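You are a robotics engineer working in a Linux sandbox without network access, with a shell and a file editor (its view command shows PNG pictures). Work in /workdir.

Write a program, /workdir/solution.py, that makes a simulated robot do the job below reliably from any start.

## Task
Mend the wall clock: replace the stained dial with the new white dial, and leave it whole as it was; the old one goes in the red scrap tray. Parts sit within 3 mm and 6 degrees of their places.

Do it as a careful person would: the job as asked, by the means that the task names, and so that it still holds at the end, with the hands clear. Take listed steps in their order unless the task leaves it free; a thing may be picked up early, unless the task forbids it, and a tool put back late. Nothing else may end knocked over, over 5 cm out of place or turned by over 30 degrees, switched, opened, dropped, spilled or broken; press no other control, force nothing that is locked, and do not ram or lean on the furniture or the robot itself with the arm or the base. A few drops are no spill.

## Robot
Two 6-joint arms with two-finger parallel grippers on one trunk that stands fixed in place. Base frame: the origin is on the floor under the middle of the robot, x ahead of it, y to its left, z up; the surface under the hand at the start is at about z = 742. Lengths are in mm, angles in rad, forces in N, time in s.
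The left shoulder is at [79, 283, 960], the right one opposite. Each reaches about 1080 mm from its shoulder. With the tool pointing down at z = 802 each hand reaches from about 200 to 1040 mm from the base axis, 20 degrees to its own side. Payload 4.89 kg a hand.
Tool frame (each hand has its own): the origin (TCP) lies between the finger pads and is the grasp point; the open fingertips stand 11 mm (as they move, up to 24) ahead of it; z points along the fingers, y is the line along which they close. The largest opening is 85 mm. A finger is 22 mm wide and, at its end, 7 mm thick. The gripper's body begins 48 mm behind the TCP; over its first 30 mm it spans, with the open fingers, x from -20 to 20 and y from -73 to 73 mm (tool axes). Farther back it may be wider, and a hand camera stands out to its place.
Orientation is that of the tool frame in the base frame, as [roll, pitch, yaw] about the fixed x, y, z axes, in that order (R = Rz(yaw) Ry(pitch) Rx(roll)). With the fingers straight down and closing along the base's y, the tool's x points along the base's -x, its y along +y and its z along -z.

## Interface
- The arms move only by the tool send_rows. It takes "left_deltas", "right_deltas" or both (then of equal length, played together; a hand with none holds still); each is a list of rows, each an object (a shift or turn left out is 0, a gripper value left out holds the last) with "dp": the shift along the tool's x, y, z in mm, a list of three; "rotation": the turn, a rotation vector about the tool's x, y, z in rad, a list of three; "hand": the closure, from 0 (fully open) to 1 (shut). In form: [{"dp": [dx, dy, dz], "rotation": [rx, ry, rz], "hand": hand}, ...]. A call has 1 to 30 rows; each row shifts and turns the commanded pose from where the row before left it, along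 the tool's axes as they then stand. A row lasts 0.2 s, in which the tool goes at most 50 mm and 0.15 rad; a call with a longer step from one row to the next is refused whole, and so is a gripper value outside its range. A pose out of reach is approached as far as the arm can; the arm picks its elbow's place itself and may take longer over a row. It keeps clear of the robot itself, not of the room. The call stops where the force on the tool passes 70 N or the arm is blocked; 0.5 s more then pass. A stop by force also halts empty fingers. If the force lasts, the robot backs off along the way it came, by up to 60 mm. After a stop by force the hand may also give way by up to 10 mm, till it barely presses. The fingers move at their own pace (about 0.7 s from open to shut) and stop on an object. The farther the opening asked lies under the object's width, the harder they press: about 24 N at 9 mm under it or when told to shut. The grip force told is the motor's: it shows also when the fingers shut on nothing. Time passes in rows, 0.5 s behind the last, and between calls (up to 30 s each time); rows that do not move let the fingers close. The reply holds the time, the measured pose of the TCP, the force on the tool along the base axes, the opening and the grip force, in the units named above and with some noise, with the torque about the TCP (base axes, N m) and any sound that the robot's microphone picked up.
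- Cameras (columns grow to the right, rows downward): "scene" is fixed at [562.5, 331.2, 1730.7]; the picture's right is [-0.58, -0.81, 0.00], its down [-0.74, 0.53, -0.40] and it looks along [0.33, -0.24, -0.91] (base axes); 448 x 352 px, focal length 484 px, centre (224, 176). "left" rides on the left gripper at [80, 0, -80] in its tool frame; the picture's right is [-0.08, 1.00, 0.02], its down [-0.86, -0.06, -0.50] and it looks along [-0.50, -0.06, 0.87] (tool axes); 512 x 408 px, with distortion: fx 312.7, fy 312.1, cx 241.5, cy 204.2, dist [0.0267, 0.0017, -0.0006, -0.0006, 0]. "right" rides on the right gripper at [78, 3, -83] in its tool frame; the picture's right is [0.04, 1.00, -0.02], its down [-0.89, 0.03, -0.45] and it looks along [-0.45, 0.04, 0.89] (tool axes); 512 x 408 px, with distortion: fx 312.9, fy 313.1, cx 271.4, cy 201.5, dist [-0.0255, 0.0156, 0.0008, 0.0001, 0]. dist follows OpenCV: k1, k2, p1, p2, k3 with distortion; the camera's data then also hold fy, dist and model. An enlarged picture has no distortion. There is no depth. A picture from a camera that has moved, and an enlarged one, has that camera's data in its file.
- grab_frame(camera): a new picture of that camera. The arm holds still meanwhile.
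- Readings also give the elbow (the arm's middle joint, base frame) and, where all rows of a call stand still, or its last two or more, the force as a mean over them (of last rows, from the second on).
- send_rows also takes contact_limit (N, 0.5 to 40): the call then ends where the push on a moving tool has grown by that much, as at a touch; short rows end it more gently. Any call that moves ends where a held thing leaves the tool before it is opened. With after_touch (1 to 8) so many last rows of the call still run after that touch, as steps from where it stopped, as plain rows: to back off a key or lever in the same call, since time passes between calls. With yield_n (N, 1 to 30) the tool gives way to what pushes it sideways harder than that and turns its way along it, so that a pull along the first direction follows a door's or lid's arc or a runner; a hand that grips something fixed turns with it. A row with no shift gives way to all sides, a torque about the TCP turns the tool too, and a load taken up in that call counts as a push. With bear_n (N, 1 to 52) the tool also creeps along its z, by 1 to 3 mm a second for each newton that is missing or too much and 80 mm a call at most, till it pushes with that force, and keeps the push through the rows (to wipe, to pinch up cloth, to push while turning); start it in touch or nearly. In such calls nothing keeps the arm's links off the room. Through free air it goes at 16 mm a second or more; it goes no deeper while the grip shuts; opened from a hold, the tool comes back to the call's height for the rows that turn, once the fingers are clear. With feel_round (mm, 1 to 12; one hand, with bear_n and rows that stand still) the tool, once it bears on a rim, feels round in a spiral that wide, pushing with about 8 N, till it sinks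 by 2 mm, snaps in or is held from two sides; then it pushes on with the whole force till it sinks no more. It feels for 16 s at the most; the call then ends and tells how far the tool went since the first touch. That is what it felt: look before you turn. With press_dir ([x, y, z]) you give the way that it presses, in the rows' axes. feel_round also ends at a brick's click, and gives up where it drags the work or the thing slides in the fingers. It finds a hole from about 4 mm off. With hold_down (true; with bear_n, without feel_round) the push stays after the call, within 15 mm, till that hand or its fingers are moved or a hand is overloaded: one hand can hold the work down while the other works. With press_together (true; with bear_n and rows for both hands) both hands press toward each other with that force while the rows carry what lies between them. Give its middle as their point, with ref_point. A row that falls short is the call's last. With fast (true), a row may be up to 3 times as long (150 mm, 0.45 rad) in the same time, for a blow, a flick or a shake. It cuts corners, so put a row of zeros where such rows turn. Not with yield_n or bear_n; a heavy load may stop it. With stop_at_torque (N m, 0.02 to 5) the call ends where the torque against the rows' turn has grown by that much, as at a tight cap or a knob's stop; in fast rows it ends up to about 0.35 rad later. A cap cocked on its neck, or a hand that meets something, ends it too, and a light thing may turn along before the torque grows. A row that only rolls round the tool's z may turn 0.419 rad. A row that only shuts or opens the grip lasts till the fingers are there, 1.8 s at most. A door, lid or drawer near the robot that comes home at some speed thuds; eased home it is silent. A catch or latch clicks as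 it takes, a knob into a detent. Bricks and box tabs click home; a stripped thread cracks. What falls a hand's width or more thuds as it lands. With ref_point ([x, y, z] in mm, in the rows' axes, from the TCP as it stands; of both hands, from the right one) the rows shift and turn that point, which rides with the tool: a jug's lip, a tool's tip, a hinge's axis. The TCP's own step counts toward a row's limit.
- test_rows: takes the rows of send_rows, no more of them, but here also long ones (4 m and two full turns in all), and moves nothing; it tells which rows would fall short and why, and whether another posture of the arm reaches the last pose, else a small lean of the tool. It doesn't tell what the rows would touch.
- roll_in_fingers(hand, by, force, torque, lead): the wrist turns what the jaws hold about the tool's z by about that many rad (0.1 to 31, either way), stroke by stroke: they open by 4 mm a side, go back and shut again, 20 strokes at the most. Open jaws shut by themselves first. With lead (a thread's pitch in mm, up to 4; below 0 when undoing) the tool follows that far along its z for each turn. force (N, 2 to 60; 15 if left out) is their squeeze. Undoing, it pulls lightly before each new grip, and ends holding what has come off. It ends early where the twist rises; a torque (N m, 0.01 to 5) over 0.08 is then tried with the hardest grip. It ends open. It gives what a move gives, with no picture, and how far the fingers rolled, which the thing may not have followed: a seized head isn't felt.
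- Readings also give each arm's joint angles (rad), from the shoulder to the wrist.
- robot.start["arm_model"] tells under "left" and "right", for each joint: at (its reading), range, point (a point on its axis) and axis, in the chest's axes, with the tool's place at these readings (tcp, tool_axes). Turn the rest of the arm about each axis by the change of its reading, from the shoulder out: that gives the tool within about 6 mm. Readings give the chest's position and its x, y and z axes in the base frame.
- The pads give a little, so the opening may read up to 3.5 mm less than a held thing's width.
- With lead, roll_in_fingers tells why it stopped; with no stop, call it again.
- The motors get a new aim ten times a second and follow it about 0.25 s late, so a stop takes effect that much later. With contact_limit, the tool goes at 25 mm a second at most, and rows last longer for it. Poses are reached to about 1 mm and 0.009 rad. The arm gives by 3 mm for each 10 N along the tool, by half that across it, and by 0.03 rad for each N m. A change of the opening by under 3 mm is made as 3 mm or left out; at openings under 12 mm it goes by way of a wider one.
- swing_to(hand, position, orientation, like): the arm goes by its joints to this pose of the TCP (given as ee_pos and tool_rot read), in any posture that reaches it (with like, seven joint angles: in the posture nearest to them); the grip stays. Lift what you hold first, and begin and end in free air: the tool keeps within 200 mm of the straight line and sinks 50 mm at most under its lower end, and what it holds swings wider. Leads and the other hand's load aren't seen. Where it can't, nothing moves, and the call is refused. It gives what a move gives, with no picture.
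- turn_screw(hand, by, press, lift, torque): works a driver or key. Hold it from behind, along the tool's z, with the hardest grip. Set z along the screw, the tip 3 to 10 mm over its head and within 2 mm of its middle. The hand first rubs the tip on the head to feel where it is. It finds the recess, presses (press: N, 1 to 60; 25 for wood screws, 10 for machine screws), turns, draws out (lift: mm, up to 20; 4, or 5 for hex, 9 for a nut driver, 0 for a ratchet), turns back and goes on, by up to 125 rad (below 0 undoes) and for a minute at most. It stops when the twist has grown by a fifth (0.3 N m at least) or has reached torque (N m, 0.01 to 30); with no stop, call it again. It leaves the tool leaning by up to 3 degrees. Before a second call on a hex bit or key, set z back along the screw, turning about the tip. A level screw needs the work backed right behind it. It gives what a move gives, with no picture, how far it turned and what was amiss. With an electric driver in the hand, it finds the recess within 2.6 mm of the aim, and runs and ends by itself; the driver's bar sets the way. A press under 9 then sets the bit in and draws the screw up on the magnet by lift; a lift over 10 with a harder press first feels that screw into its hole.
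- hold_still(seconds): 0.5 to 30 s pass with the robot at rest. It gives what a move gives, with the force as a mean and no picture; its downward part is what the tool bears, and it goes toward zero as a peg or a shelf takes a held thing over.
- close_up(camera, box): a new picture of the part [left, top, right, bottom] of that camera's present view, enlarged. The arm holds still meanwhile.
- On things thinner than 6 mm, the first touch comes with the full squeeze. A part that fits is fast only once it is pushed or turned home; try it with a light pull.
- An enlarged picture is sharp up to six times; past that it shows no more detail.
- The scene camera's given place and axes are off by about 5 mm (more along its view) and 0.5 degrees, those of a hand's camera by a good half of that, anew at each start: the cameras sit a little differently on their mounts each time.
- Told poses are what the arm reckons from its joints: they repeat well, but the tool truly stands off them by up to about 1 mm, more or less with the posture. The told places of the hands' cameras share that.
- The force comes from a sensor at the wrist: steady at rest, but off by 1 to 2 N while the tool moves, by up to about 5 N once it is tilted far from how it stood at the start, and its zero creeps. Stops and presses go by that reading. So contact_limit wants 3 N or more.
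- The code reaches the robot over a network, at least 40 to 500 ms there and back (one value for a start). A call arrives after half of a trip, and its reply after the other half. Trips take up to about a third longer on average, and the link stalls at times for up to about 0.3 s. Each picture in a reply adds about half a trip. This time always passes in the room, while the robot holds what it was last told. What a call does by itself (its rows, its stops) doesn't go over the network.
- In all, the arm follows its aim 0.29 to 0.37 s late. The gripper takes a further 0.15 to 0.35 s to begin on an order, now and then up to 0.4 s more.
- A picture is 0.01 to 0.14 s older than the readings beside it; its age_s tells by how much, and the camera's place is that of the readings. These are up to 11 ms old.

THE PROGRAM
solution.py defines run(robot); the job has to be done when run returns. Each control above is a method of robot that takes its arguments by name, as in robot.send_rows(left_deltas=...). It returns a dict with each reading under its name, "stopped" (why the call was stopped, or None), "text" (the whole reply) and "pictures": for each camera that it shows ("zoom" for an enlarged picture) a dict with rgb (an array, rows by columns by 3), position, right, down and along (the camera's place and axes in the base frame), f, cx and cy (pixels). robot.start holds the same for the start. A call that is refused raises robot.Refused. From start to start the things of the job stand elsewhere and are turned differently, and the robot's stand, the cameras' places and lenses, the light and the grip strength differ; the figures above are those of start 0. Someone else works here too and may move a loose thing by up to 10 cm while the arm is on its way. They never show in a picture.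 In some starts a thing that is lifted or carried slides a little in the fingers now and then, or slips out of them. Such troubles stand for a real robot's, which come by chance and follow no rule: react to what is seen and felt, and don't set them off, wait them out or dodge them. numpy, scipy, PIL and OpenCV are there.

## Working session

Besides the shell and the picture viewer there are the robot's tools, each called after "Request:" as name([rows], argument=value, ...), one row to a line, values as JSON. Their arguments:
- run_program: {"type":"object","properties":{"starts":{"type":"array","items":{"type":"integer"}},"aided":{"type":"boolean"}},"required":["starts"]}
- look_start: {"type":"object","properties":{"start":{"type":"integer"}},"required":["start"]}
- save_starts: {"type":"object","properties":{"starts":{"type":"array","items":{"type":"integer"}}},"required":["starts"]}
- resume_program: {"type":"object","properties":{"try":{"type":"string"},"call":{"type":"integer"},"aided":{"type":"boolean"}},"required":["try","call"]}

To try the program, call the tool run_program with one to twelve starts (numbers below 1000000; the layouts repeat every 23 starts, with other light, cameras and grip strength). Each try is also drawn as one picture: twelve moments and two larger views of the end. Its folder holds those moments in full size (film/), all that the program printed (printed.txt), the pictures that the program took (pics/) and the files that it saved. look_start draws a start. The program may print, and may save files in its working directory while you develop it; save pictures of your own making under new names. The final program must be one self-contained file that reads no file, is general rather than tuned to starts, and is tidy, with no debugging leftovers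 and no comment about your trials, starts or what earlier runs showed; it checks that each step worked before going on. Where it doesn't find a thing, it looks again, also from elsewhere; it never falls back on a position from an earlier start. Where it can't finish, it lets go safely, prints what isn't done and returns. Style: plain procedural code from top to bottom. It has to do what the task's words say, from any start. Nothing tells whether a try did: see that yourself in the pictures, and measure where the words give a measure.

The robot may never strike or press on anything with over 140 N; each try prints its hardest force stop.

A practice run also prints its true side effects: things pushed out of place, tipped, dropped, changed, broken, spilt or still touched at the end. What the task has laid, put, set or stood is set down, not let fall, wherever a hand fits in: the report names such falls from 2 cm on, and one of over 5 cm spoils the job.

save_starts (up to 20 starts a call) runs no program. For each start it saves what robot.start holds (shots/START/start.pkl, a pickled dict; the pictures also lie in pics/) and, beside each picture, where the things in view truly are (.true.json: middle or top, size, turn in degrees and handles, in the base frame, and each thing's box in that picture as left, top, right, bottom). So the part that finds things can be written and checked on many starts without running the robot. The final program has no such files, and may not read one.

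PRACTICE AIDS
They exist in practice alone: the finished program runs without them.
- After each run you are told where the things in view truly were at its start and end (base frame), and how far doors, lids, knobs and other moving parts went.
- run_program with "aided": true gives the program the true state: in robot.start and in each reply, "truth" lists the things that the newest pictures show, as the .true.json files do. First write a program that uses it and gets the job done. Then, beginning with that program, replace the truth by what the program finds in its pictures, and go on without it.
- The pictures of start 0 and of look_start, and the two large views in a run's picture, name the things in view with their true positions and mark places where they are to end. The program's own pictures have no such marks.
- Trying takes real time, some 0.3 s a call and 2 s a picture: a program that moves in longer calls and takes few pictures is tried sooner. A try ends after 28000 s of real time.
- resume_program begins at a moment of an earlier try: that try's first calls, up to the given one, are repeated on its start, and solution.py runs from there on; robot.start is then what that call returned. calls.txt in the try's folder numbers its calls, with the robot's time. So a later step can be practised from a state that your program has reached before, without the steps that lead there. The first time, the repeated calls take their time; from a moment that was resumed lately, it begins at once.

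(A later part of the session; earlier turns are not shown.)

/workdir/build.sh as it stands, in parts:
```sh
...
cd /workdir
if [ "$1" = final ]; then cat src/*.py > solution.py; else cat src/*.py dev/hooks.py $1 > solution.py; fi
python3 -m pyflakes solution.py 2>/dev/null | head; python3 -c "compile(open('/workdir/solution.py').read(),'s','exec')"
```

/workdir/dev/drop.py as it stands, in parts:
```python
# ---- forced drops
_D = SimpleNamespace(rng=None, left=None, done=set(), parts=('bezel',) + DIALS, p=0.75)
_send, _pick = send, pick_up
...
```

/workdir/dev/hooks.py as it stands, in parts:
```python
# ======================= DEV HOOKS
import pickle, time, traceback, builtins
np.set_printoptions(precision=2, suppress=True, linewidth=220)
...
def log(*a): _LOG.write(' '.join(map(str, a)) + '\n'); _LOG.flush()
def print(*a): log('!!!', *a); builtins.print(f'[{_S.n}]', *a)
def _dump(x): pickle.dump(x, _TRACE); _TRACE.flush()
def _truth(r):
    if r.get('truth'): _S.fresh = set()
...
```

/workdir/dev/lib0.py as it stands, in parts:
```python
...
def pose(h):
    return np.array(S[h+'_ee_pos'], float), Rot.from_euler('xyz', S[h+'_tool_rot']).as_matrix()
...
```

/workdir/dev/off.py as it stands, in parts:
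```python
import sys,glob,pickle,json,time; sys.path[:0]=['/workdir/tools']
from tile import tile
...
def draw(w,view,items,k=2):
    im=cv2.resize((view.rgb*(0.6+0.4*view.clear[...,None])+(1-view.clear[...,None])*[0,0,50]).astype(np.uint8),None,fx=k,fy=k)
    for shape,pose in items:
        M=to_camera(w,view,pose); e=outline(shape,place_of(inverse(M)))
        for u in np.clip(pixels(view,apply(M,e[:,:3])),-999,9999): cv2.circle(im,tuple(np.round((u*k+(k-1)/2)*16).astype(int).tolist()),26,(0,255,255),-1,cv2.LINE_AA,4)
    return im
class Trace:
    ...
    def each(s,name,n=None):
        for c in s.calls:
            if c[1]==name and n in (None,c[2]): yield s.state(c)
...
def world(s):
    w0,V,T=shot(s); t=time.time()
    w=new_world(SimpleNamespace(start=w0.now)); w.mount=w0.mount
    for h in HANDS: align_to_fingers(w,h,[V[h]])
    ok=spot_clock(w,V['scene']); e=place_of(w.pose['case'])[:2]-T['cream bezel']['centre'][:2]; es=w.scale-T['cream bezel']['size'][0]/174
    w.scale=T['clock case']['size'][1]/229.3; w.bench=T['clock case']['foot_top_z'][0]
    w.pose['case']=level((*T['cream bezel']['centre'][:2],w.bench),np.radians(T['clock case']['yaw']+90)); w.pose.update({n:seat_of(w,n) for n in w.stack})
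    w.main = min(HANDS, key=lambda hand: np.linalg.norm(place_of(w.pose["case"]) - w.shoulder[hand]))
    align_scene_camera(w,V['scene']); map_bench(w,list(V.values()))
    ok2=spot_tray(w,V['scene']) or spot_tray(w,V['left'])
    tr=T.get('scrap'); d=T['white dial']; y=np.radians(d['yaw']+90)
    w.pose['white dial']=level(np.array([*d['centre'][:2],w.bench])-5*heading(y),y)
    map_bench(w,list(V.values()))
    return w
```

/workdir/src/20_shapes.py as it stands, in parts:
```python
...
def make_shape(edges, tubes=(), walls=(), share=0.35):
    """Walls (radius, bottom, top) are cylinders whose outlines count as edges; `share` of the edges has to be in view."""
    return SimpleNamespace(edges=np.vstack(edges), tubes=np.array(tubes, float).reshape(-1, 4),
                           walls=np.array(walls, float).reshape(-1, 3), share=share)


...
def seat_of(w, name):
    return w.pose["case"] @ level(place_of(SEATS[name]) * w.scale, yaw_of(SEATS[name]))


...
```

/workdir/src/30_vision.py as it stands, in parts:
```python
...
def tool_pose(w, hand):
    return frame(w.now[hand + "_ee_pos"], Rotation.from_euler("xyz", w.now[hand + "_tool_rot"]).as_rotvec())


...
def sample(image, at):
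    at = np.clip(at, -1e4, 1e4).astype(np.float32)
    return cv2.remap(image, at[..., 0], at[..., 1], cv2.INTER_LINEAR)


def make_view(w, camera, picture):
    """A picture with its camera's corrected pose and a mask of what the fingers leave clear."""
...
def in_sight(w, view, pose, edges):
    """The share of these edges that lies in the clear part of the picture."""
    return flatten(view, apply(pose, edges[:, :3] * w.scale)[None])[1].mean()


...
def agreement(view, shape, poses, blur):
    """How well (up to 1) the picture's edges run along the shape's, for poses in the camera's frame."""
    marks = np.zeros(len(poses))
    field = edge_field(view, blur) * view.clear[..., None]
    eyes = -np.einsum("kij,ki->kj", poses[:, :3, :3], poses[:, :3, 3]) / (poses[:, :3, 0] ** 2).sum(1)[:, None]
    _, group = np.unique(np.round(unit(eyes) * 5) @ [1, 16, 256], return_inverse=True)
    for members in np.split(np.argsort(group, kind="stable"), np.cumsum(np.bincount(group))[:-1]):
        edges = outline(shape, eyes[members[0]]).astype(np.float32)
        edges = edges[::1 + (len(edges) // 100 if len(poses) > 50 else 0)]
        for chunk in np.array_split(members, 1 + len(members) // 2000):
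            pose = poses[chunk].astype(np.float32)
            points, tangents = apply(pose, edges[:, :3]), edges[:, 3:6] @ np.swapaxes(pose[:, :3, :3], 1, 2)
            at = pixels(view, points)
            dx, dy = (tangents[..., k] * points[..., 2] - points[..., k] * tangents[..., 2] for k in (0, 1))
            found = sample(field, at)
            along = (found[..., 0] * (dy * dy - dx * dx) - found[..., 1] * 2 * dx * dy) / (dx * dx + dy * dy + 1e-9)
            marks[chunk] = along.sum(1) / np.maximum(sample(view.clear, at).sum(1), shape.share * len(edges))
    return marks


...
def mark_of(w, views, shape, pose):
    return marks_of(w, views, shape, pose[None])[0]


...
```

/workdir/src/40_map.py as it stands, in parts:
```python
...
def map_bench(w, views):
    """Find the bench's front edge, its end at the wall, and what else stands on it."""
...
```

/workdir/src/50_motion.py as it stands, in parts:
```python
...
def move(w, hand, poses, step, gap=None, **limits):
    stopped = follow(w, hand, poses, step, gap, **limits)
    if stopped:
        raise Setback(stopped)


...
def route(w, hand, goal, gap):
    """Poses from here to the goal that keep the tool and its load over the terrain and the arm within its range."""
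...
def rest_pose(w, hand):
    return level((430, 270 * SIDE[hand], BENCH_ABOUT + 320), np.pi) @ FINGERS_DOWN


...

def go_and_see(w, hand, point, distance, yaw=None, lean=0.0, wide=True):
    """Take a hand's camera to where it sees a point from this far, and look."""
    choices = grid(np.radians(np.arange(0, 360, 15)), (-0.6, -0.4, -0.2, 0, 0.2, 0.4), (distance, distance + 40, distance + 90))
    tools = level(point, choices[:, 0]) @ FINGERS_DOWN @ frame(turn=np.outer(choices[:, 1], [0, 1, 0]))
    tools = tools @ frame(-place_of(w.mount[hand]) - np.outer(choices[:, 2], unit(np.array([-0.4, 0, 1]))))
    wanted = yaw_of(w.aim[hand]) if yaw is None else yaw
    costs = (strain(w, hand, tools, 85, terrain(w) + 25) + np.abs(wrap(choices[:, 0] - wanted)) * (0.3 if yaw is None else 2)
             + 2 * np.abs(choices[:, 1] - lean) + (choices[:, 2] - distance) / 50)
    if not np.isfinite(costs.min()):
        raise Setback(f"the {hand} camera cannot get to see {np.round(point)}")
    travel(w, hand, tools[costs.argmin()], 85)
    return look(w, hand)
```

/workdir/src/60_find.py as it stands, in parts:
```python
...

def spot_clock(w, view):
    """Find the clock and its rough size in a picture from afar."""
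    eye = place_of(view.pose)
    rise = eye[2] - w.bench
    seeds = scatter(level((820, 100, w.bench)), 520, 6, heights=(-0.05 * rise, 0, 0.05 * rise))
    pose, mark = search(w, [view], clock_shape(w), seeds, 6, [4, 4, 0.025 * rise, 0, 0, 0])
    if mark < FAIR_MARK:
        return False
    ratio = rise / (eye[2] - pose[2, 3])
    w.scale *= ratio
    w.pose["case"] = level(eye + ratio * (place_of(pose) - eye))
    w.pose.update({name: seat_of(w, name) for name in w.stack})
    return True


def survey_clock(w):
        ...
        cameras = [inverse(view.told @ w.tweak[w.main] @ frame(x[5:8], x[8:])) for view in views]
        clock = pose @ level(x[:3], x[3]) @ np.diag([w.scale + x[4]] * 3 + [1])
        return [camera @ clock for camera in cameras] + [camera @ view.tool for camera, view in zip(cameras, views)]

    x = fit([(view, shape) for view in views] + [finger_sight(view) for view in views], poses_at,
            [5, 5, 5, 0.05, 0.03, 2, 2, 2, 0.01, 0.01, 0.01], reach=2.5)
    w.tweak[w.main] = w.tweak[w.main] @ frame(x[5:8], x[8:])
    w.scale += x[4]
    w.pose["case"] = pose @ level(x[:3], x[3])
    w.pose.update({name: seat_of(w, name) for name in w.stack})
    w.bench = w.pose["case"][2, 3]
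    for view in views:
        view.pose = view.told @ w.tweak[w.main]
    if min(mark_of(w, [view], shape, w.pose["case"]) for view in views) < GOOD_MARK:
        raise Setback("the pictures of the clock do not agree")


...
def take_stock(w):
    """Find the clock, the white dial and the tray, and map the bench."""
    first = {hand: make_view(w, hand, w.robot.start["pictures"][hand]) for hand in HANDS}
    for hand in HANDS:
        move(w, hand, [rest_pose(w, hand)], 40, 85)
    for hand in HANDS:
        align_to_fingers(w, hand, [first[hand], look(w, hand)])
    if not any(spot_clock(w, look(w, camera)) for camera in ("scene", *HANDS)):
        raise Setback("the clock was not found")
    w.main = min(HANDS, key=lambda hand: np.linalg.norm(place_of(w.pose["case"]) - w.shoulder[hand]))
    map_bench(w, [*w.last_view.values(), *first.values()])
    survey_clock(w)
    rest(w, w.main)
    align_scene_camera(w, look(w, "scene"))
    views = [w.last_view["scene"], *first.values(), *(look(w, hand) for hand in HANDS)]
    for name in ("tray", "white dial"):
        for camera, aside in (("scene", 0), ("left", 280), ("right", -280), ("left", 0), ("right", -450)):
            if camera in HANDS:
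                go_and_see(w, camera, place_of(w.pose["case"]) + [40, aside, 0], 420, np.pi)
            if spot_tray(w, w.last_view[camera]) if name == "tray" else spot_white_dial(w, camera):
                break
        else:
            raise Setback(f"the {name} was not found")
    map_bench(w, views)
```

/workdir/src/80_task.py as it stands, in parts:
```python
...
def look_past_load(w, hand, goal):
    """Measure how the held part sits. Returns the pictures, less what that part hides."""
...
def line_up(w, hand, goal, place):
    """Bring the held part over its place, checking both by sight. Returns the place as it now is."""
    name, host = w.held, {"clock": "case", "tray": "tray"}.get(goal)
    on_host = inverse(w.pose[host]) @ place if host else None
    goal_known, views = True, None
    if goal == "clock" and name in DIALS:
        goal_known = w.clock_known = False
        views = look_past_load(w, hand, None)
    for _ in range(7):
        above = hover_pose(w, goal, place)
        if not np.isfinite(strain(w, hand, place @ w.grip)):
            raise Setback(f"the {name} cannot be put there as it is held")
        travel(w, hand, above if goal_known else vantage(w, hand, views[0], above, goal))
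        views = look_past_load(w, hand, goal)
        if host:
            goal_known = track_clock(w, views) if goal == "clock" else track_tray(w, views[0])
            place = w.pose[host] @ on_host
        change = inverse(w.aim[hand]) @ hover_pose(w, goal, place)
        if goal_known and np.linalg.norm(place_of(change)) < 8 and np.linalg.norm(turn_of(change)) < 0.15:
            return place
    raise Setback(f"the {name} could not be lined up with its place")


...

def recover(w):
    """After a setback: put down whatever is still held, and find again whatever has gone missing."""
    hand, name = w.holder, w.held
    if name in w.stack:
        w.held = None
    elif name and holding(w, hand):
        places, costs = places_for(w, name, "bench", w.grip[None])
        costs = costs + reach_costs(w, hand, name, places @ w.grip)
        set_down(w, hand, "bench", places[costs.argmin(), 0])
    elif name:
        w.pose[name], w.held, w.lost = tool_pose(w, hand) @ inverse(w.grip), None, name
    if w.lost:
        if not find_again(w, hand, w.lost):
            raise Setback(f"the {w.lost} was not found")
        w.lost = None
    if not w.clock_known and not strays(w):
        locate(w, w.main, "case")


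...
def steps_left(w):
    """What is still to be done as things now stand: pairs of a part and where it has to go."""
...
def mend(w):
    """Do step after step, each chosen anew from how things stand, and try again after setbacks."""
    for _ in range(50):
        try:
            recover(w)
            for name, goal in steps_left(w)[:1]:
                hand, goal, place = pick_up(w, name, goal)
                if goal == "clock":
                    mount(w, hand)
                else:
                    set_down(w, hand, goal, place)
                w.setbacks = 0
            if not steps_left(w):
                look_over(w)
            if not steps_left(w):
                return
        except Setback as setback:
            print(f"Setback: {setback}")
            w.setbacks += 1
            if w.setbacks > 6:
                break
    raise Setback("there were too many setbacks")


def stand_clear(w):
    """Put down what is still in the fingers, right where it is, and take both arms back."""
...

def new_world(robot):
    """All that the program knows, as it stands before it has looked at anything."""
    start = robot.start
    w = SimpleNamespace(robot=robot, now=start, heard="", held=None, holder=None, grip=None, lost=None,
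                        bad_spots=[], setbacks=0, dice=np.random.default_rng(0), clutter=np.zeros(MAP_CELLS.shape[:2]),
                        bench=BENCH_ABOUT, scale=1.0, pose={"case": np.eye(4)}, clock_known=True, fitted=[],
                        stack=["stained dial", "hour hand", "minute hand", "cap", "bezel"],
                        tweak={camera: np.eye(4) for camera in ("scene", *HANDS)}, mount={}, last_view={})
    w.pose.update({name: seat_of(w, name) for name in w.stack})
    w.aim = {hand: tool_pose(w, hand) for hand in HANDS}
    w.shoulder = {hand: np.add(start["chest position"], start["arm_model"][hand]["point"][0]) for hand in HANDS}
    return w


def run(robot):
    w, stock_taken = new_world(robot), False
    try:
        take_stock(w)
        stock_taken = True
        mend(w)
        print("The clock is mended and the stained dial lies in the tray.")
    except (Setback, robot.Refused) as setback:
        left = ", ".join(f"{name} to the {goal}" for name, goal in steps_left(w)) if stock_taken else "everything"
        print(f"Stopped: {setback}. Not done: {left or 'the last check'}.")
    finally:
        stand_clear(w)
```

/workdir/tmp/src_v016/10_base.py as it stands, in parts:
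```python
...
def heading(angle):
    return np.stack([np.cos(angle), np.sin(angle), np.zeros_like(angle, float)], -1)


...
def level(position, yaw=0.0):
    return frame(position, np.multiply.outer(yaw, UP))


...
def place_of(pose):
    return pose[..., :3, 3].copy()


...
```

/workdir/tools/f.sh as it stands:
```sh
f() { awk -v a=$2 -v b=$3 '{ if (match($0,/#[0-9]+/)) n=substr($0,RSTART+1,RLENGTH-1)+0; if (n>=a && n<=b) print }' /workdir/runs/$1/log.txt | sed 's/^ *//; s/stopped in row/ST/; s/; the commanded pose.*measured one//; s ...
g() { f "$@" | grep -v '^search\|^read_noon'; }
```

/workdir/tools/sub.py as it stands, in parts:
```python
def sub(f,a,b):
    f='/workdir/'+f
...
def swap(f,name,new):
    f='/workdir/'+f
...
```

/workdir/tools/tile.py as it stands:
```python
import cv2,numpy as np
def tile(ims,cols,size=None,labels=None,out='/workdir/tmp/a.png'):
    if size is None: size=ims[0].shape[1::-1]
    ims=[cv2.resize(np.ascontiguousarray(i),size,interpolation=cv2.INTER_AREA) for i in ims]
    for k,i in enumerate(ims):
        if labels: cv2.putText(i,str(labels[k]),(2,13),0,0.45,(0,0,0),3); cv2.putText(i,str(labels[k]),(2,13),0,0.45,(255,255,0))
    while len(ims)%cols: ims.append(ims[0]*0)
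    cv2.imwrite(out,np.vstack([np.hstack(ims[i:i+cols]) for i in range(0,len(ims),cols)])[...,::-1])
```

View /workdir/tmp/a.png

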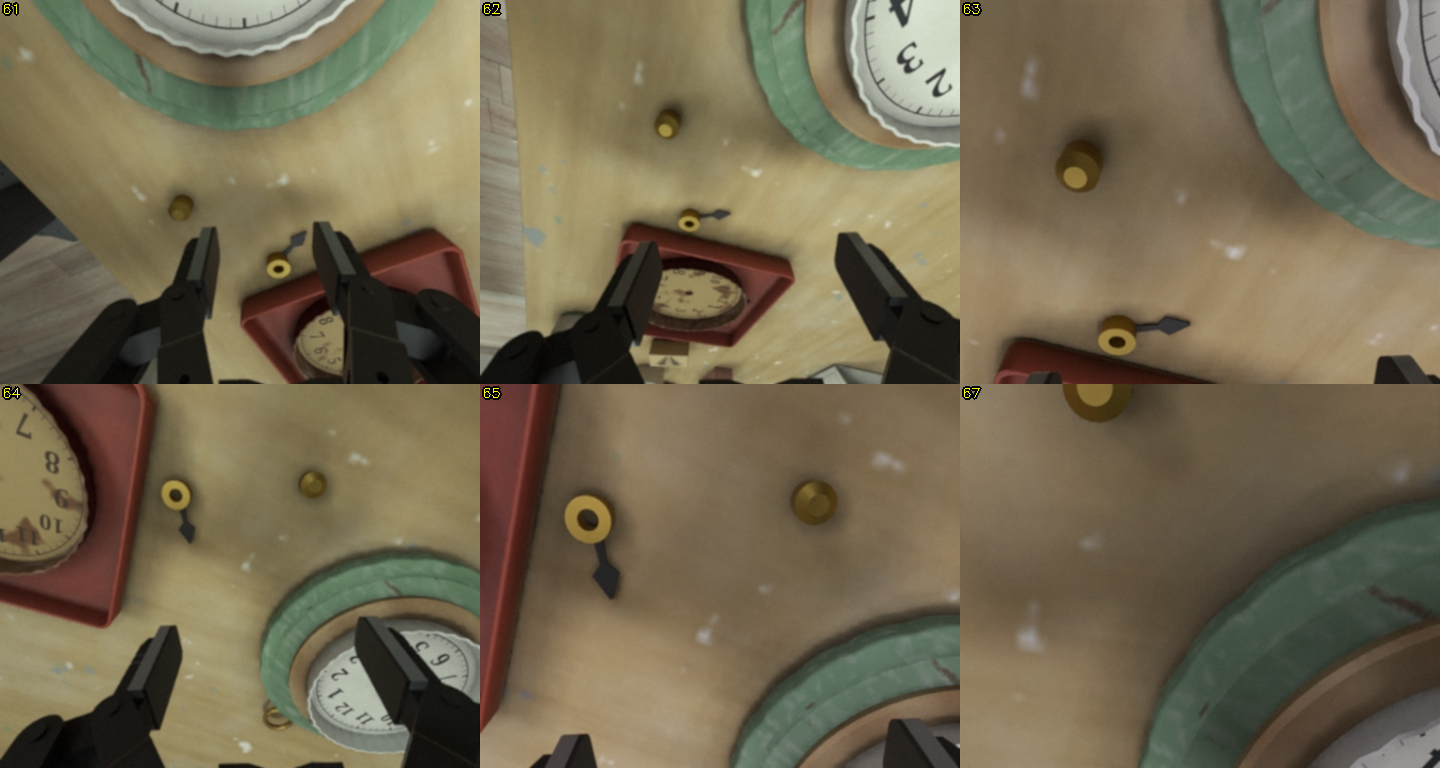

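```bash
cd /workdir && . tools/f.sh; g 020_start23 140 200 | cut -c1-200
```

```text
#140 t=264 l 7r {lim5} p=[811.2,-9.9,803.1] F=[-0.8,0.2,-0.7] gap=13.2/0 
#141 t=266 l 2r p=[811.3,-10.3,803.1] F=[0.6,-1.5,-0.2] gap=3.2/90 
#142 t=269 l 12r p=[811.9,-10.6,809.3] F=[-0.6,-0.1,-2.6] gap=3.2/90 
#143 t=272 l 10r p=[811.5,-10.5,842.6] F=[-1.2,0.5,-1.9] gap=3.2/90 
-- set_down
-- line_up
#144 t=275 l 14r p=[911.7,245.6,817.9] F=[-1.1,0.1,-1.7] gap=3.2/90 
measure_grip True stained dial at [915.68 313.77 791.44] yaw 27.0 tilt 1.9 ERR [1.14 0.04 1.44] yaw -0.0 truetilt 0 intool [ 2.02 62.08 39.3 ]
track_tray True tray at [912.55 302.32 741.97] yaw 75.1 tilt 0.0 ERR [-1.45 -1.68 -0.03] yaw 89.1 truetilt 0
#146 t=277 l 2r p=[910.1,244.6,813.1] F=[-1.0,0.5,-1.7] gap=3.2/90 
#147 t=280 l 11r {lim4} p=[909.5,244.5,778.3] F=[-1.0,0.5,-1.8] gap=3.2/90 
#148 t=282 l 14r {lim3} p=[909.7,244.5,775.9] F=[-0.8,-0.1,-0.4] gap=3.2/90 ST 7 
#149 t=284 l 2r p=[909.7,244.7,775.4] F=[-1.0,0.7,-0.6] gap=12.7/0 
#150 t=286 l 9r p=[910.0,242.7,829.9] F=[-1.0,0.9,-0.4] gap=12.7/0 
find_lying True stained dial at [914.81 312.38 746.42] yaw 25.2 tilt 0.0 ERR [0.34 0.49 0.42] yaw 0.2 truetilt 0
===== white dial -> clock (call 151,t=286.5)
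plan_move right -> clock [854.13 43.41 775.44] grip [-29.41 -62.71 30.38] lean 0.44
#152 t=291 l 14r p=[430.7,272.8,1062.6] F=[-0.5,0.8,-0.5] gap=12.7/0 
#153 t=296 r 24r p=[916.3,-118.0,826.2] F=[0.2,-0.1,0.7] gap=13.2/0 
find_lying True white dial at [ 889.06 -180.33 742.47] yaw -179.3 tilt 0.0 ERR [-0.94 0.58 0.47] yaw -0.3 truetilt 0
#155 t=299 r 6r p=[916.9,-118.0,791.7] F=[0.4,-0.2,0.5] gap=13.2/0 
#156 t=300 r 2r p=[916.8,-117.4,792.8] F=[0.1,0.1,0.4] gap=13.2/0 
#157 t=301 r 2r p=[917.9,-117.0,792.6] F=[-0.1,-0.1,0.2] gap=13.2/0 
#158 t=303 r 7r {lim5} p=[918.0,-117.2,772.7] F=[0.3,-0.2,1.0] gap=13.2/0 
#159 t=305 r 2r p=[918.1,-117.1,772.6] F=[0.2,0.5,0.6] gap=2.8/89 
#160 t=307 r 7r p=[918.5,-117.5,792.1] F=[-0.1,0.0,-1.5] gap=2.8/90 
-- mount
-- line_up
measure_grip True white dial at [ 891.81 -181.92 765.1 ] yaw -177.2 tilt 3.3 ERR [-1.18 -0.18 5.1 ] yaw -0.2 truetilt 3 intool [-7.63 62.72 40.03]
#162 t=309 r 3r p=[918.1,-116.6,811.6] F=[0.3,-0.3,-1.7] gap=2.8/90 
#163 t=316 r 30r p=[870.1,-13.5,862.4] F=[0.3,-1.9,-1.1] gap=2.8/89 
#164 t=318 r 5r p=[877.0,7.3,862.9] F=[1.3,-1.0,-1.2] gap=2.8/89 
measure_grip True white dial at [940.26 32.67 831.56] yaw -43.2 tilt 0.0 ERR [-0.09 -0.74 0.56] yaw -0.2 truetilt 0 intool [-7.68 62.67 40.15]
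read_clock_turn False case at [853.3 44.08 741.97] yaw -8.8 tilt 0.0 ERR [ 0.65 -0.07 -0.03] yaw -0.8 truetilt 0
track_clock False case at [853.3 44.08 741.97] yaw -8.8 tilt 0.0 ERR [ 0.65 -0.07 -0.03] yaw -0.8 truetilt 0
#166 t=320 r 2r p=[875.9,-11.7,862.4] F=[0.9,-0.3,-2.0] gap=2.8/89 
measure_grip True white dial at [939.01 13.5 831.23] yaw -43.2 tilt 0.6 ERR [0.67 0.09 1.23] yaw -0.2 truetilt 0 intool [-7.68 62.68 40.15]
read_clock_turn False case at [853.1 44.26 741.97] yaw -8.8 tilt 0.0 ERR [ 0.45 0.1 -0.03] yaw -0.8 truetilt 0
track_clock False case at [853.1 44.26 741.97] yaw -8.8 tilt 0.0 ERR [ 0.45 0.1 -0.03] yaw -0.8 truetilt 0
#168 t=322 r 2r p=[876.0,8.2,862.1] F=[0.6,-0.9,-1.7] gap=2.8/89 
measure_grip True white dial at [939.12 33.97 831.14] yaw -43.1 tilt 0.6 ERR [-0.22 -0.44 1.14] yaw -0.1 truetilt 0 intool [-7.68 62.67 40.15]
read_clock_turn False case at [853.09 44.4 741.97] yaw -8.8 tilt 0.0 ERR [ 0.44 0.24 -0.03] yaw -0.8 truetilt 0
track_clock False case at [853.09 44.4 741.97] yaw -8.8 tilt 0.0 ERR [ 0.44 0.24 -0.03] yaw -0.8 truetilt 0
#170 t=324 r 2r p=[875.5,-11.8,862.4] F=[0.9,-0.3,-1.6] gap=2.8/89 
measure_grip True white dial at [938.79 13.88 830.97] yaw -43.2 tilt 0.6 ERR [ 0.45 -0.53 0.97] yaw -0.2 truetilt 0 intool [-7.69 62.68 40.17]
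read_clock_turn False case at [853.39 44.38 741.97] yaw -8.8 tilt 0.0 ERR [ 0.74 0.22 -0.03] yaw -0.8 truetilt 0
track_clock False case at [853.39 44.38 741.97] yaw -8.8 tilt 0.0 ERR [ 0.73 0.22 -0.03] yaw -0.8 truetilt 0
#172 t=326 r 2r p=[875.6,8.3,862.2] F=[0.9,-1.4,-2.0] gap=2.8/89 
measure_grip True white dial at [938.82 33.91 830.94] yaw -43.2 tilt 0.5 ERR [ 0.48 -0.5 0.94] yaw -0.2 truetilt 0 intool [-7.68 62.67 40.15]
read_clock_turn False case at [853.07 44.26 741.97] yaw -8.8 tilt 0.0 ERR [ 0.42 0.11 -0.03] yaw -0.8 truetilt 0
track_clock False case at [853.08 44.27 741.97] yaw -8.8 tilt 0.0 ERR [ 0.42 0.11 -0.03] yaw -0.8 truetilt 0
#174 t=328 r 2r p=[875.9,-12.0,862.8] F=[1.4,-1.2,-1.6] gap=2.8/89 
measure_grip True white dial at [939.34 13.56 831.63] yaw -43.1 tilt 0.4 ERR [-0. 0.15 0.63] yaw -0.1 truetilt 0 intool [-7.69 62.67 40.17]
read_clock_turn False case at [853.34 44.33 741.97] yaw -8.8 tilt 0.0 ERR [ 0.69 0.17 -0.03] yaw -0.8 truetilt 0
track_clock False case at [853.34 44.33 741.97] yaw -8.8 tilt 0.0 ERR [ 0.68 0.17 -0.03] yaw -0.8 truetilt 0
#176 t=330 r 2r p=[876.1,8.4,862.7] F=[1.1,-1.0,-1.9] gap=2.8/90 
measure_grip True white dial at [939.22 33.78 831.13] yaw -43.1 tilt 0.6 ERR [-0.12 -0.63 1.13] yaw -0.1 truetilt 0 intool [-7.68 62.66 40.15]
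read_clock_turn False case at [853.17 44.05 741.97] yaw -8.8 tilt 0.0 ERR [ 0.52 -0.11 -0.03] yaw -0.8 truetilt 0
track_clock False case at [853.17 44.05 741.97] yaw -8.8 tilt 0.0 ERR [ 0.52 -0.11 -0.03] yaw -0.8 truetilt 0
!!! Setback: the white dial could not be lined up with its place
-- set_down
-- line_up
#178 t=333 r 11r p=[793.1,-185.0,818.0] F=[1.0,-0.3,-1.3] gap=2.8/89 
measure_grip True white dial at [ 856.41 -159.67 786.9 ] yaw -43.2 tilt 0.0 ERR [ 0.07 -0.08 0.9 ] yaw -0.2 truetilt 0 intool [-7.69 62.7 40.22]
#180 t=335 r 2r p=[792.7,-184.9,813.7] F=[0.9,-0.5,-1.3] gap=2.8/90 
#181 t=338 r 11r {lim4} p=[792.9,-185.0,777.4] F=[1.0,-0.7,-1.1] gap=2.8/89 
#182 t=341 r 14r {lim3} p=[793.1,-184.8,772.8] F=[-0.4,0.2,1.6] gap=2.8/89 ST 9 
#183 t=342 r 2r p=[793.1,-184.8,772.8] F=[0.8,-0.4,0.5] gap=12.7/0 
#184 t=345 r 9r p=[792.5,-189.8,827.2] F=[1.3,-0.6,-0.5] gap=12.7/0 
find_lying True white dial at [ 856.41 -159.48 742.65] yaw -43.2 tilt 0.0 ERR [0.06 0.11 0.65] yaw -0.2 truetilt 0
track_clock False case at [853.17 44.05 741.97] yaw -8.8 tilt 0.0 ERR [ 0.52 -0.11 -0.03] yaw -0.8 truetilt 0
#187 t=349 r 14r p=[429.7,-269.9,1062.2] F=[0.5,-0.6,0.6] gap=12.7/0 
#188 t=353 l 14r p=[826.8,51.1,921.8] F=[-0.3,0.5,-0.6] gap=84.8/0 
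read_clock_turn True case at [853.2 44.3 741.97] yaw -8.0 tilt 0.0 ERR [ 0.54 0.14 -0.03] yaw -0.0 truetilt 0
track_clock True case at [853.21 44.28 741.97] yaw -8.0 tilt 0.0 ERR [ 0.55 0.12 -0.03] yaw -0.0 truetilt 0
===== white dial -> clock (call 189,t=352.9)
plan_move left -> clock [853.21 44.28 775.44] grip [-64.45 -23.46 28.22] lean 0.19
#190 t=358 l 18r p=[791.9,-132.1,827.5] F=[0.5,0.2,-0.3] gap=13.2/0 
find_lying True white dial at [ 856.1 -159.4 742.12] yaw -43.2 tilt 0.0 ERR [-0.25 0.19 0.12] yaw -0.2 truetilt 0
#192 t=360 l 6r p=[792.1,-132.1,792.0] F=[0.2,0.3,-0.5] gap=13.2/0 
#193 t=361 l 2r p=[792.1,-132.1,790.9] F=[0.1,0.2,-0.4] gap=13.2/0 
#194 t=362 l 2r p=[793.1,-132.7,790.4] F=[0.2,0.2,-0.9] gap=13.2/0 
#195 t=365 l 7r {lim5} p=[793.1,-132.7,770.2] F=[0.1,0.1,-0.1] gap=13.2/0 
#196 t=366 l 2r p=[793.0,-132.8,770.4] F=[0.1,-0.2,-0.1] gap=4.1/91 
#197 t=369 l 7r p=[793.1,-132.5,790.3] F=[-0.1,-0.1,-2.6] gap=4.1/91 
-- mount
-- line_up
measure_grip True white dial at [ 856.08 -159.11 762.52] yaw -42.8 tilt 0.0 ERR [-0.27 -0.52 1.52] yaw 0.2 truetilt 0 intool [ 0.59 61.67 40.67]
#199 t=371 l 7r p=[793.1,-132.6,869.9] F=[0.1,-0.6,-2.6] gap=4.1/91 
#200 t=374 l 9r p=[866.7,10.1,940.0] F=[0.3,0.0,-2.5] gap=4.1/92 
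measure_grip True white dial at [929.53 -16.38 911.66] yaw -42.7 tilt 0.6 ERR [ 0.19 -0.79 0.66] yaw 0.3 truetilt 0 intool [ 0.58 61.64 40.93]
read_clock_turn True case at [852.68 44.1 741.97] yaw -7.9 tilt 0.0 ERR [ 0.03 -0.06 -0.03] yaw 0.1 truetilt 0
track_clock True case at [852.66 44.09 741.97] yaw -7.9 tilt 0.0 ERR [ 0.01 -0.06 -0.03] yaw 0.1 truetilt 0
```

```bash
cd /workdir/dev; cat > t1.py <<'E'
from off import *
T=Trace('020_start23'); ims=[];lab=[]
for w,views in T.each('track_clock'):
    if 160<w.n<169 or 199<w.n<204:
        marks = make_shape([NOON_MARKS], SHAPES["case"].tubes)
        for v in views:
            ims.append(draw(w,v,[(marks,w.pose['case'])])); lab.append(f"{w.n} {in_sight(w,v,w.pose['case'],NOON_MARKS):.2f} {mark_of(w,[v],marks,w.pose['case']):.2f}")
tile(ims,2,(640,512),lab)
E
python3 t1.py
```

```text
(no output)
```

View /workdir/tmp/a.png

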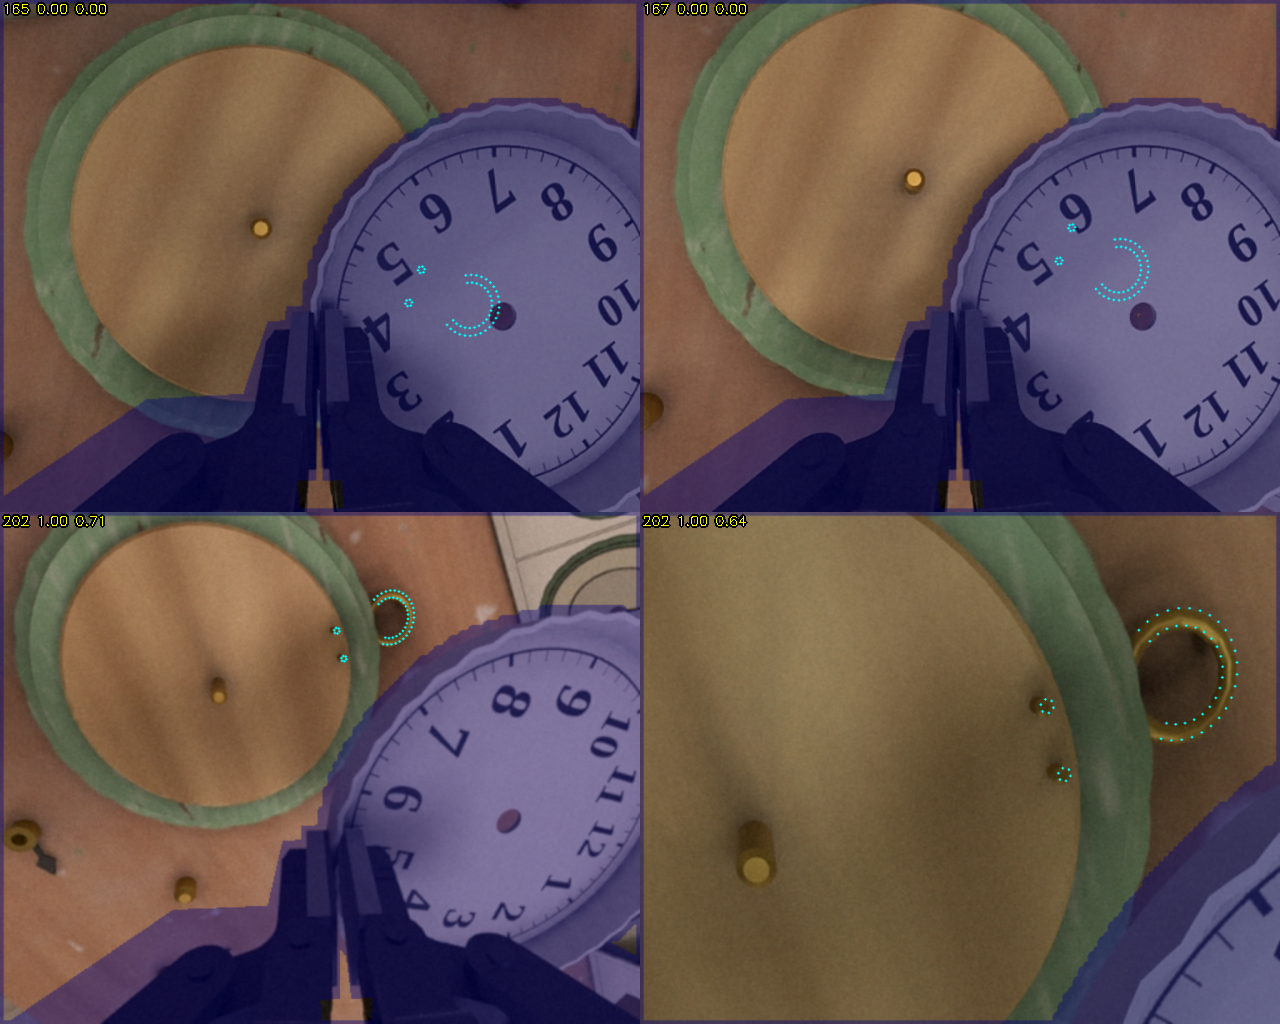

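```bash
cd /workdir && . tools/f.sh; g 020_start25 255 300 | cut -c1-200; grep -h '!!!' runs/020_*/log.txt | sort | uniq -c | sort -rn | head -30; grep -h END runs/020_*/log.txt
```

```text
#255 t=532 r 9r p=[787.2,9.5,859.6] F=[0.6,0.1,-1.0] gap=12.9/0 
read_clock_turn True case at [820.81 -47.47 746.12] yaw -9.6 tilt 0.0 ERR [ 0.64 0.34 -0.88] yaw -0.6 truetilt 0
track_clock True case at [820.83 -47.48 746.12] yaw -9.6 tilt 0.0 ERR [ 0.66 0.33 -0.88] yaw -0.6 truetilt 0
inspect white dial at [820.95 -47.35 777.43] yaw -9.7 tilt 0.2 ERR [ 0.39 -0.13 -0.57] yaw 0.3 truetilt 0
===== hour hand -> clock (call 256,t=532.3)
plan_move right -> clock [820.83 -47.48 780.12] grip [-0. -0. 25.47] lean 0.00
#257 t=538 r 20r p=[652.8,-340.3,823.5] F=[0.3,0.5,0.4] gap=48.0/0 
find_lying True hour hand at [ 652.65 -340.47 745.48] yaw -99.5 tilt 0.0 ERR [-0.7 -0.77 -1.52] yaw 0.5 truetilt 0
#260 t=542 r 6r p=[652.7,-340.2,788.8] F=[0.5,-0.4,0.3] gap=32.0/0 
#261 t=543 r 2r p=[652.7,-340.2,789.9] F=[0.4,-0.3,-0.7] gap=32.0/0 
#262 t=545 r 2r p=[652.4,-339.9,790.9] F=[0.5,-0.2,-0.3] gap=32.0/0 
#263 t=546 r 2r p=[653.0,-340.8,790.9] F=[0.4,0.0,-0.7] gap=32.0/0 
#264 t=548 r 7r {lim5} p=[653.0,-340.9,771.4] F=[0.5,0.2,-0.3] gap=32.0/0 
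#265 t=550 r 2r p=[653.0,-341.0,771.4] F=[0.9,0.0,-0.3] gap=17.2/62 
#266 t=553 r 7r p=[653.2,-341.1,791.3] F=[0.2,-0.2,-1.1] gap=17.2/62 
-- mount
-- line_up
#267 t=554 r 3r p=[653.1,-340.7,811.3] F=[1.1,0.1,-1.0] gap=17.2/62 
#268 t=557 r 16r p=[763.3,-149.9,843.8] F=[0.3,-0.7,-0.6] gap=0.0/50 ST 10 (right hand): the held thing left the tool 
!!! Setback: ST 10 (right hand): the held thing left the tool
#269 t=561 r 16r p=[771.6,-154.2,840.3] F=[0.4,0.0,0.2] gap=85.0/0 
#272 t=567 r 17r p=[765.2,-140.7,840.3] F=[0.3,-0.2,-0.1] gap=85.0/0 
hunt 50 v82 mark 0.88 at [ 742.81 -191.64 746.46] tilt 0
#275 t=574 r 6r p=[752.3,-175.0,813.9] F=[0.6,-0.5,-0.8] gap=85.0/0 
#278 t=577 r 4r p=[752.4,-174.7,852.0] F=[0.4,-0.5,-0.7] gap=85.0/0 
#279 t=582 r 18r p=[768.0,-211.9,809.1] F=[0.6,0.1,-0.1] gap=85.0/0 
hunt 14 v86 mark 0.87 at [ 742.96 -191.59 747.44] tilt 2
find_again True bench hour hand at [ 742.96 -191.59 746.12] yaw -107.0 tilt 0.0 ERR [ 0.01 -0.5 -0.88] yaw 0.0 truetilt 0
===== hour hand -> clock (call 281,t=581.7)
plan_move right -> clock [820.83 -47.48 780.12] grip [ 0. 0. 25.47] lean 0.00
#282 t=589 r 17r p=[742.9,-191.6,826.8] F=[0.7,-0.5,0.0] gap=47.2/0 
find_lying True hour hand at [ 742.8 -191.64 746.94] yaw -107.1 tilt 0.0 ERR [-0.15 -0.55 -0.06] yaw -0.1 truetilt 0
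#285 t=593 r 6r p=[742.9,-191.6,792.8] F=[0.4,0.1,0.0] gap=31.2/0 
#286 t=595 r 7r {lim5} p=[742.6,-191.5,772.9] F=[0.2,0.8,0.2] gap=31.2/0 
#287 t=597 r 2r p=[742.6,-191.5,773.1] F=[0.1,0.3,0.2] gap=17.2/62 
#288 t=600 r 7r p=[742.9,-191.5,792.2] F=[0.1,0.1,-1.1] gap=17.2/61 
-- mount
-- line_up
#289 t=601 r 3r p=[742.6,-191.5,820.3] F=[0.7,0.1,-0.6] gap=17.2/62 
#290 t=604 r 9r p=[820.0,-48.2,857.6] F=[0.0,-0.6,-0.6] gap=17.2/62 
measure_grip True hour hand at [820.27 -48.24 831.59] yaw -99.6 tilt 0.8 ERR [ 0.16 -0.58 0.59] yaw -0.6 truetilt 0 intool [ 0.32 0.01 25.77]
read_clock_turn True case at [820.84 -47.34 746.12] yaw -9.5 tilt 0.0 ERR [ 0.67 0.47 -0.88] yaw -0.5 truetilt 0
track_clock True case at [820.84 -47.33 746.12] yaw -9.5 tilt 0.0 ERR [ 0.66 0.48 -0.88] yaw -0.5 truetilt 0
#293 t=607 r 3r p=[821.1,-47.2,853.0] F=[0.4,0.1,0.2] gap=17.2/62 
#294 t=610 r 6r {lim6} p=[821.0,-47.0,836.6] F=[0.4,-0.2,0.1] gap=17.2/62 
#295 t=612 r 19r {lim6} p=[821.3,-47.4,832.0] F=[-0.6,0.1,0.4] gap=17.2/62 ST 7 
#296 t=614 r 30r {lim6} p=[821.2,-47.5,831.8] F=[-0.2,-0.2,-0.2] gap=17.2/62 ST 6 
#297 t=616 r 30r {lim6} p=[821.1,-47.5,831.8] F=[-0.5,0.0,0.7] gap=17.2/62 ST 6 
lower_to_seat False over 25.9
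#298 t=619 r 10r p=[820.9,-47.3,857.3] F=[0.5,0.4,-1.3] gap=17.2/62 
-- line_up
#299 t=620 r 2r p=[820.8,-47.3,857.1] F=[0.3,0.2,-1.2] gap=17.2/62 
measure_grip True hour hand at [820.74 -47.42 831.01] yaw -99.7 tilt 0.5 ERR [ 0.62 -0.75 1.01] yaw -0.7 truetilt 1 intool [ 0.39 -0.05 25.63]
read_clock_turn True case at [820.54 -47.31 746.12] yaw -9.5 tilt 0.0 ERR [ 0.36 0.5 -0.88] yaw -0.5 truetilt 0
track_clock True case at [820.54 -47.3 746.12] yaw -9.5 tilt 0.0 ERR [ 0.37 0.51 -0.88] yaw -0.5 truetilt 0
     23 !!! Setback: the held thing left the tool
      7 !!! The clock is mended and the stained dial lies in the tray.
      1 !!! Setback: the white dial could not be lined up with its place
      1 !!! Setback: stopped in row 10 (right hand): the held thing left the tool; the commanded pose is now the measured one
      1 !!! DROP white dial after 35
      1 !!! DROP white dial after 33
      1 !!! DROP white dial after 227
      1 !!! DROP white dial after 150
      1 !!! DROP stained dial after 30
      1 !!! DROP stained dial after 295
      1 !!! DROP stained dial after 216
      1 !!! DROP stained dial after 213
      1 !!! DROP stained dial after 170
      1 !!! DROP stained dial after 147
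      1 !!! DROP stained dial after 146
      1 !!! DROP bezel after 62
      1 !!! DROP bezel after 241
      1 !!! DROP bezel after 223
      1 !!! DROP bezel after 20
      1 !!! DROP bezel after 195
      1 !!! DROP bezel after 176
      1 !!! DROP bezel after 174
      1 !!! DROP bezel after 156
      1 !!! DROP bezel after 152
      1 !!! DROP bezel after 150
      1 !!! DROP bezel after 115
      1 !!! DROP bezel after 108
      1 !!!  0), np.arange(0, 6.28, 0.03)), 1, [0, 0, 0, 0, 0, 0.03], tries=2)
END t=592.8 cpu=33 views=89
END t=467.8 cpu=36 views=70
END t=899.6 cpu=55 views=126
END t=556.1 cpu=30 views=81
END t=690.2 cpu=43 views=105
END t=717.0 cpu=44 views=101
END t=583.7 cpu=37 views=94
END t=816.1 cpu=48 views=109
```

```bash
cd /workdir && . tools/f.sh; g 020_start25 299 312 | cut -c1-200; for r in runs/01[5-9]_* runs/020_*; do awk -v r=$r '/=====/{p=$2" "$3} /lower_to_seat/{print p, $3, $5}' $r/log.txt; done | awk '{k=$1" "$(NF-1); n[k]++; if($(NF-1)=="False") o[k]=o[k]" "$NF} END{for(k in n) print k, n[k], o[k]}' | sort
```

```text
#299 t=620 r 2r p=[820.8,-47.3,857.1] F=[0.3,0.2,-1.2] gap=17.2/62 
measure_grip True hour hand at [820.74 -47.42 831.01] yaw -99.7 tilt 0.5 ERR [ 0.62 -0.75 1.01] yaw -0.7 truetilt 1 intool [ 0.39 -0.05 25.63]
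read_clock_turn True case at [820.54 -47.31 746.12] yaw -9.5 tilt 0.0 ERR [ 0.36 0.5 -0.88] yaw -0.5 truetilt 0
track_clock True case at [820.54 -47.3 746.12] yaw -9.5 tilt 0.0 ERR [ 0.37 0.51 -0.88] yaw -0.5 truetilt 0
#302 t=624 r 3r p=[820.9,-47.3,851.6] F=[0.6,-0.2,-0.3] gap=17.2/62 
#303 t=626 r 6r {lim6} p=[820.7,-47.3,836.0] F=[-0.2,-0.2,0.0] gap=17.2/62 
#304 t=631 r 19r {lim6} p=[820.6,-47.5,806.9] F=[0.2,0.1,-0.3] gap=17.2/61 
#305 t=633 r 14r {lim3} p=[820.6,-47.5,806.8] F=[0.4,-0.3,0.5] gap=17.2/62 ST 5 
lower_to_seat True over 1.0
#306 t=634 r 2r p=[820.6,-47.5,806.8] F=[0.4,-0.5,-0.1] gap=31.2/0 
#307 t=637 r 9r p=[820.3,-47.5,862.1] F=[0.1,0.2,-0.7] gap=31.2/0 
read_clock_turn True case at [820.73 -47.23 746.12] yaw -8.7 tilt 0.0 ERR [ 0.56 0.58 -0.88] yaw 0.3 truetilt 0
track_clock True case at [820.69 -47.23 746.12] yaw -8.7 tilt 0.0 ERR [ 0.52 0.58 -0.88] yaw 0.3 truetilt 0
inspect hour hand at [820.58 -47.16 780.41] yaw -99.1 tilt 0.3 ERR [ 0.47 -0.49 -0.59] yaw -0.1 truetilt 0
===== minute hand -> clock (call 309,t=637.3)
plan_move right -> clock [820.69 -47.23 789.84] grip [-0. -0. 25.47] lean 0.00
#310 t=643 r 15r p=[879.3,-208.0,826.4] F=[0.1,0.4,0.1] gap=48.0/0 
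find_lying True minute hand at [ 880.22 -207.82 745.83] yaw -9.5 tilt 0.0 ERR [ 0.88 -0.64 -1.17] yaw 0.5 truetilt 0
bezel True 13 
cap True 13 
hour False 1  25.9
hour True 13 
minute True 13 
white True 14 
```

```bash
cd /workdir && cp -r src tmp/src_v020 && cat tools/sub.py && cat > /tmp/e.py <<'E'
import sys; sys.path.insert(0,'tools')
from sub import *
sub('src/30_vision.py','''    at = np.clip(at, -1e4, 1e4).astype(np.float32)
    return cv2''','''    if not at.size:
        return np.zeros(at.shape[:-1] + image.shape[2:], np.float32)
    at = np.clip(at, -1e4, 1e4).astype(np.float32)
    return cv2''')
sub('src/30_vision.py','shape.share * len(edges))','shape.share * max(len(edges), 20))')
sub('src/80_task.py','''    goal_known, views = True, None
    if goal == "clock" and name in DIALS:
        goal_known = w.clock_known = False
        views = look_past_load(w, hand, None)
''','''    goal_known, views = True, None
    if goal == "clock" and name in DIALS:
        goal_known, views = False, look_past_load(w, hand, None)
''')
sub('src/60_find.py','''    first = {hand: make_view(w, hand, w.robot.start["pictures"][hand]) for hand in HANDS}
    for hand in HANDS:
        move(w, hand, [rest_pose(w, hand)], 40, 85)
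''','''    w.bench, w.scale = BENCH_ABOUT, 1.0
    seat_all(w, np.eye(4))
    first = {hand: make_view(w, hand, w.robot.start["pictures"][hand]) for hand in HANDS}
    for hand in HANDS:
        move(w, hand, route(w, hand, rest_pose(w, hand), 85), 40, 85)
''')
sub('src/60_find.py','''def spot_clock(w, view):''','''def seat_all(w, pose):
    """Take the case to stand at this pose, with all parts on their seats."""
    w.pose["case"] = pose
    w.pose.update({name: seat_of(w, name) for name in w.stack})


def spot_clock(w, view):''')
sub('src/60_find.py','''    w.pose["case"] = level(eye + ratio * (place_of(pose) - eye))
    w.pose.update({name: seat_of(w, name) for name in w.stack})
''','''    seat_all(w, level(eye + ratio * (place_of(pose) - eye)))
''')
sub('src/60_find.py','''    w.pose["case"] = pose @ level(x[:3], x[3])
    w.pose.update({name: seat_of(w, name) for name in w.stack})
''','''    seat_all(w, pose @ level(x[:3], x[3]))
''')
sub('src/60_find.py','''    map_bench(w, views)
''','''    map_bench(w, views)
    w.stock_taken = True
''')
sub('src/50_motion.py',', lean=0.0, wide=True)',', lean=0.0)')
sub('src/80_task.py','''        try:
            recover(w)
''','''        try:
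            if not w.stock_taken:
                take_stock(w)
            recover(w)
''')
sub('src/80_task.py','''        except Setback as setback:
            print''','''        except (Setback, w.robot.Refused, ValueError, cv2.error) as setback:
            print''')
swap('src/80_task.py','new_world','''def new_world(robot):
    """All that the program knows, as it stands before it has looked at anything."""
    start, nowhere = robot.start, (heading(0.0), -np.inf)
    w = SimpleNamespace(robot=robot, now=start, heard="", held=None, holder=None, grip=None, lost=None,
                        stock_taken=False, bad_spots=[], setbacks=0, dice=np.random.default_rng(0),
                        clutter=np.zeros(MAP_CELLS.shape[:2]), front=nowhere, wall=nowhere,
                        bench=BENCH_ABOUT, scale=1.0, pose={}, clock_known=True, fitted=[],
                        stack=["stained dial", "hour hand", "minute hand", "cap", "bezel"],
                        tweak={camera: np.eye(4) for camera in ("scene", *HANDS)}, mount={}, last_view={})
    w.aim = {hand: tool_pose(w, hand) for hand in HANDS}
    w.shoulder = {hand: np.add(start["chest position"], start["arm_model"][hand]["point"][0]) for hand in HANDS}
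    return w
''')
swap('src/80_task.py','run','''def run(robot):
    w = new_world(robot)
    try:
        mend(w)
        print("The clock is mended and the stained dial lies in the tray.")
    except Setback as setback:
        left = ", ".join(f"{name} to the {goal}" for name, goal in steps_left(w)) if w.stock_taken else "everything"
        print(f"Stopped: {setback}. Not done: {left or 'the last check'}.")
    finally:
        stand_clear(w)
''')
E
python3 /tmp/e.py; tail -32 src/80_task.py
python3 - <<'E'
import sys; sys.path.insert(0,'/workdir/tools')
from sub import *
sub('dev/drop.py',"parts=('bezel',) + DIALS, p=0.75","parts=SMALL, p=0.6")
sub('dev/hooks.py',"def print(*a): log('!!!', *a); builtins.print(f'[{_S.n}]', *a)","def print(*a):\n    log('!!!', *a); builtins.print(f'[{_S.n}]', *a)\n    if sys.exc_info()[0] not in (None, Setback): log(traceback.format_exc()); builtins.print('EXCEPTION')")
sub('dev/hooks.py',"import pickle, time,","import sys, pickle, time,")
sub('dev/off.py',"w.mount=w0.mount\n","w.mount=w0.mount; seat_all(w,np.eye(4))\n")
E
./build.sh dev/drop.py
```

```text
def sub(f,a,b):
    f='/workdir/'+f
    s=open(f).read(); assert s.count(a)==1,(f,a,s.count(a)); open(f,'w').write(s.replace(a,b))
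import re
def swap(f,name,new):
    f='/workdir/'+f
    s=open(f).read(); a=s.index(f'def {name}('); m=re.search(r'\n\n\n(?=\S)|\n*\Z',s[a:]); open(f,'w').write(s[:a]+new.strip('\n')+s[a+m.start():])
        follow(w, hand, [raised(w.aim[hand], w.bench - fingertips_level(w, w.aim[hand]))], 4, contact_limit=4)
        set_gap(w, hand, opening(w, w.held))
    w.held = None
    for hand in HANDS:
        follow(w, hand, route(w, hand, rest_pose(w, hand), w.now[hand + "_finger_gap"]), 30)


def new_world(robot):
    """All that the program knows, as it stands before it has looked at anything."""
    start, nowhere = robot.start, (heading(0.0), -np.inf)
    w = SimpleNamespace(robot=robot, now=start, heard="", held=None, holder=None, grip=None, lost=None,
                        stock_taken=False, bad_spots=[], setbacks=0, dice=np.random.default_rng(0),
                        clutter=np.zeros(MAP_CELLS.shape[:2]), front=nowhere, wall=nowhere,
                        bench=BENCH_ABOUT, scale=1.0, pose={}, clock_known=True, fitted=[],
                        stack=["stained dial", "hour hand", "minute hand", "cap", "bezel"],
                        tweak={camera: np.eye(4) for camera in ("scene", *HANDS)}, mount={}, last_view={})
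    w.aim = {hand: tool_pose(w, hand) for hand in HANDS}
    w.shoulder = {hand: np.add(start["chest position"], start["arm_model"][hand]["point"][0]) for hand in HANDS}
    return w


def run(robot):
    w = new_world(robot)
    try:
        mend(w)
        print("The clock is mended and the stained dial lies in the tray.")
    except Setback as setback:
        left = ", ".join(f"{name} to the {goal}" for name, goal in steps_left(w)) if w.stock_taken else "everything"
        print(f"Stopped: {setback}. Not done: {left or 'the last check'}.")
    finally:
        stand_clear(w)
```

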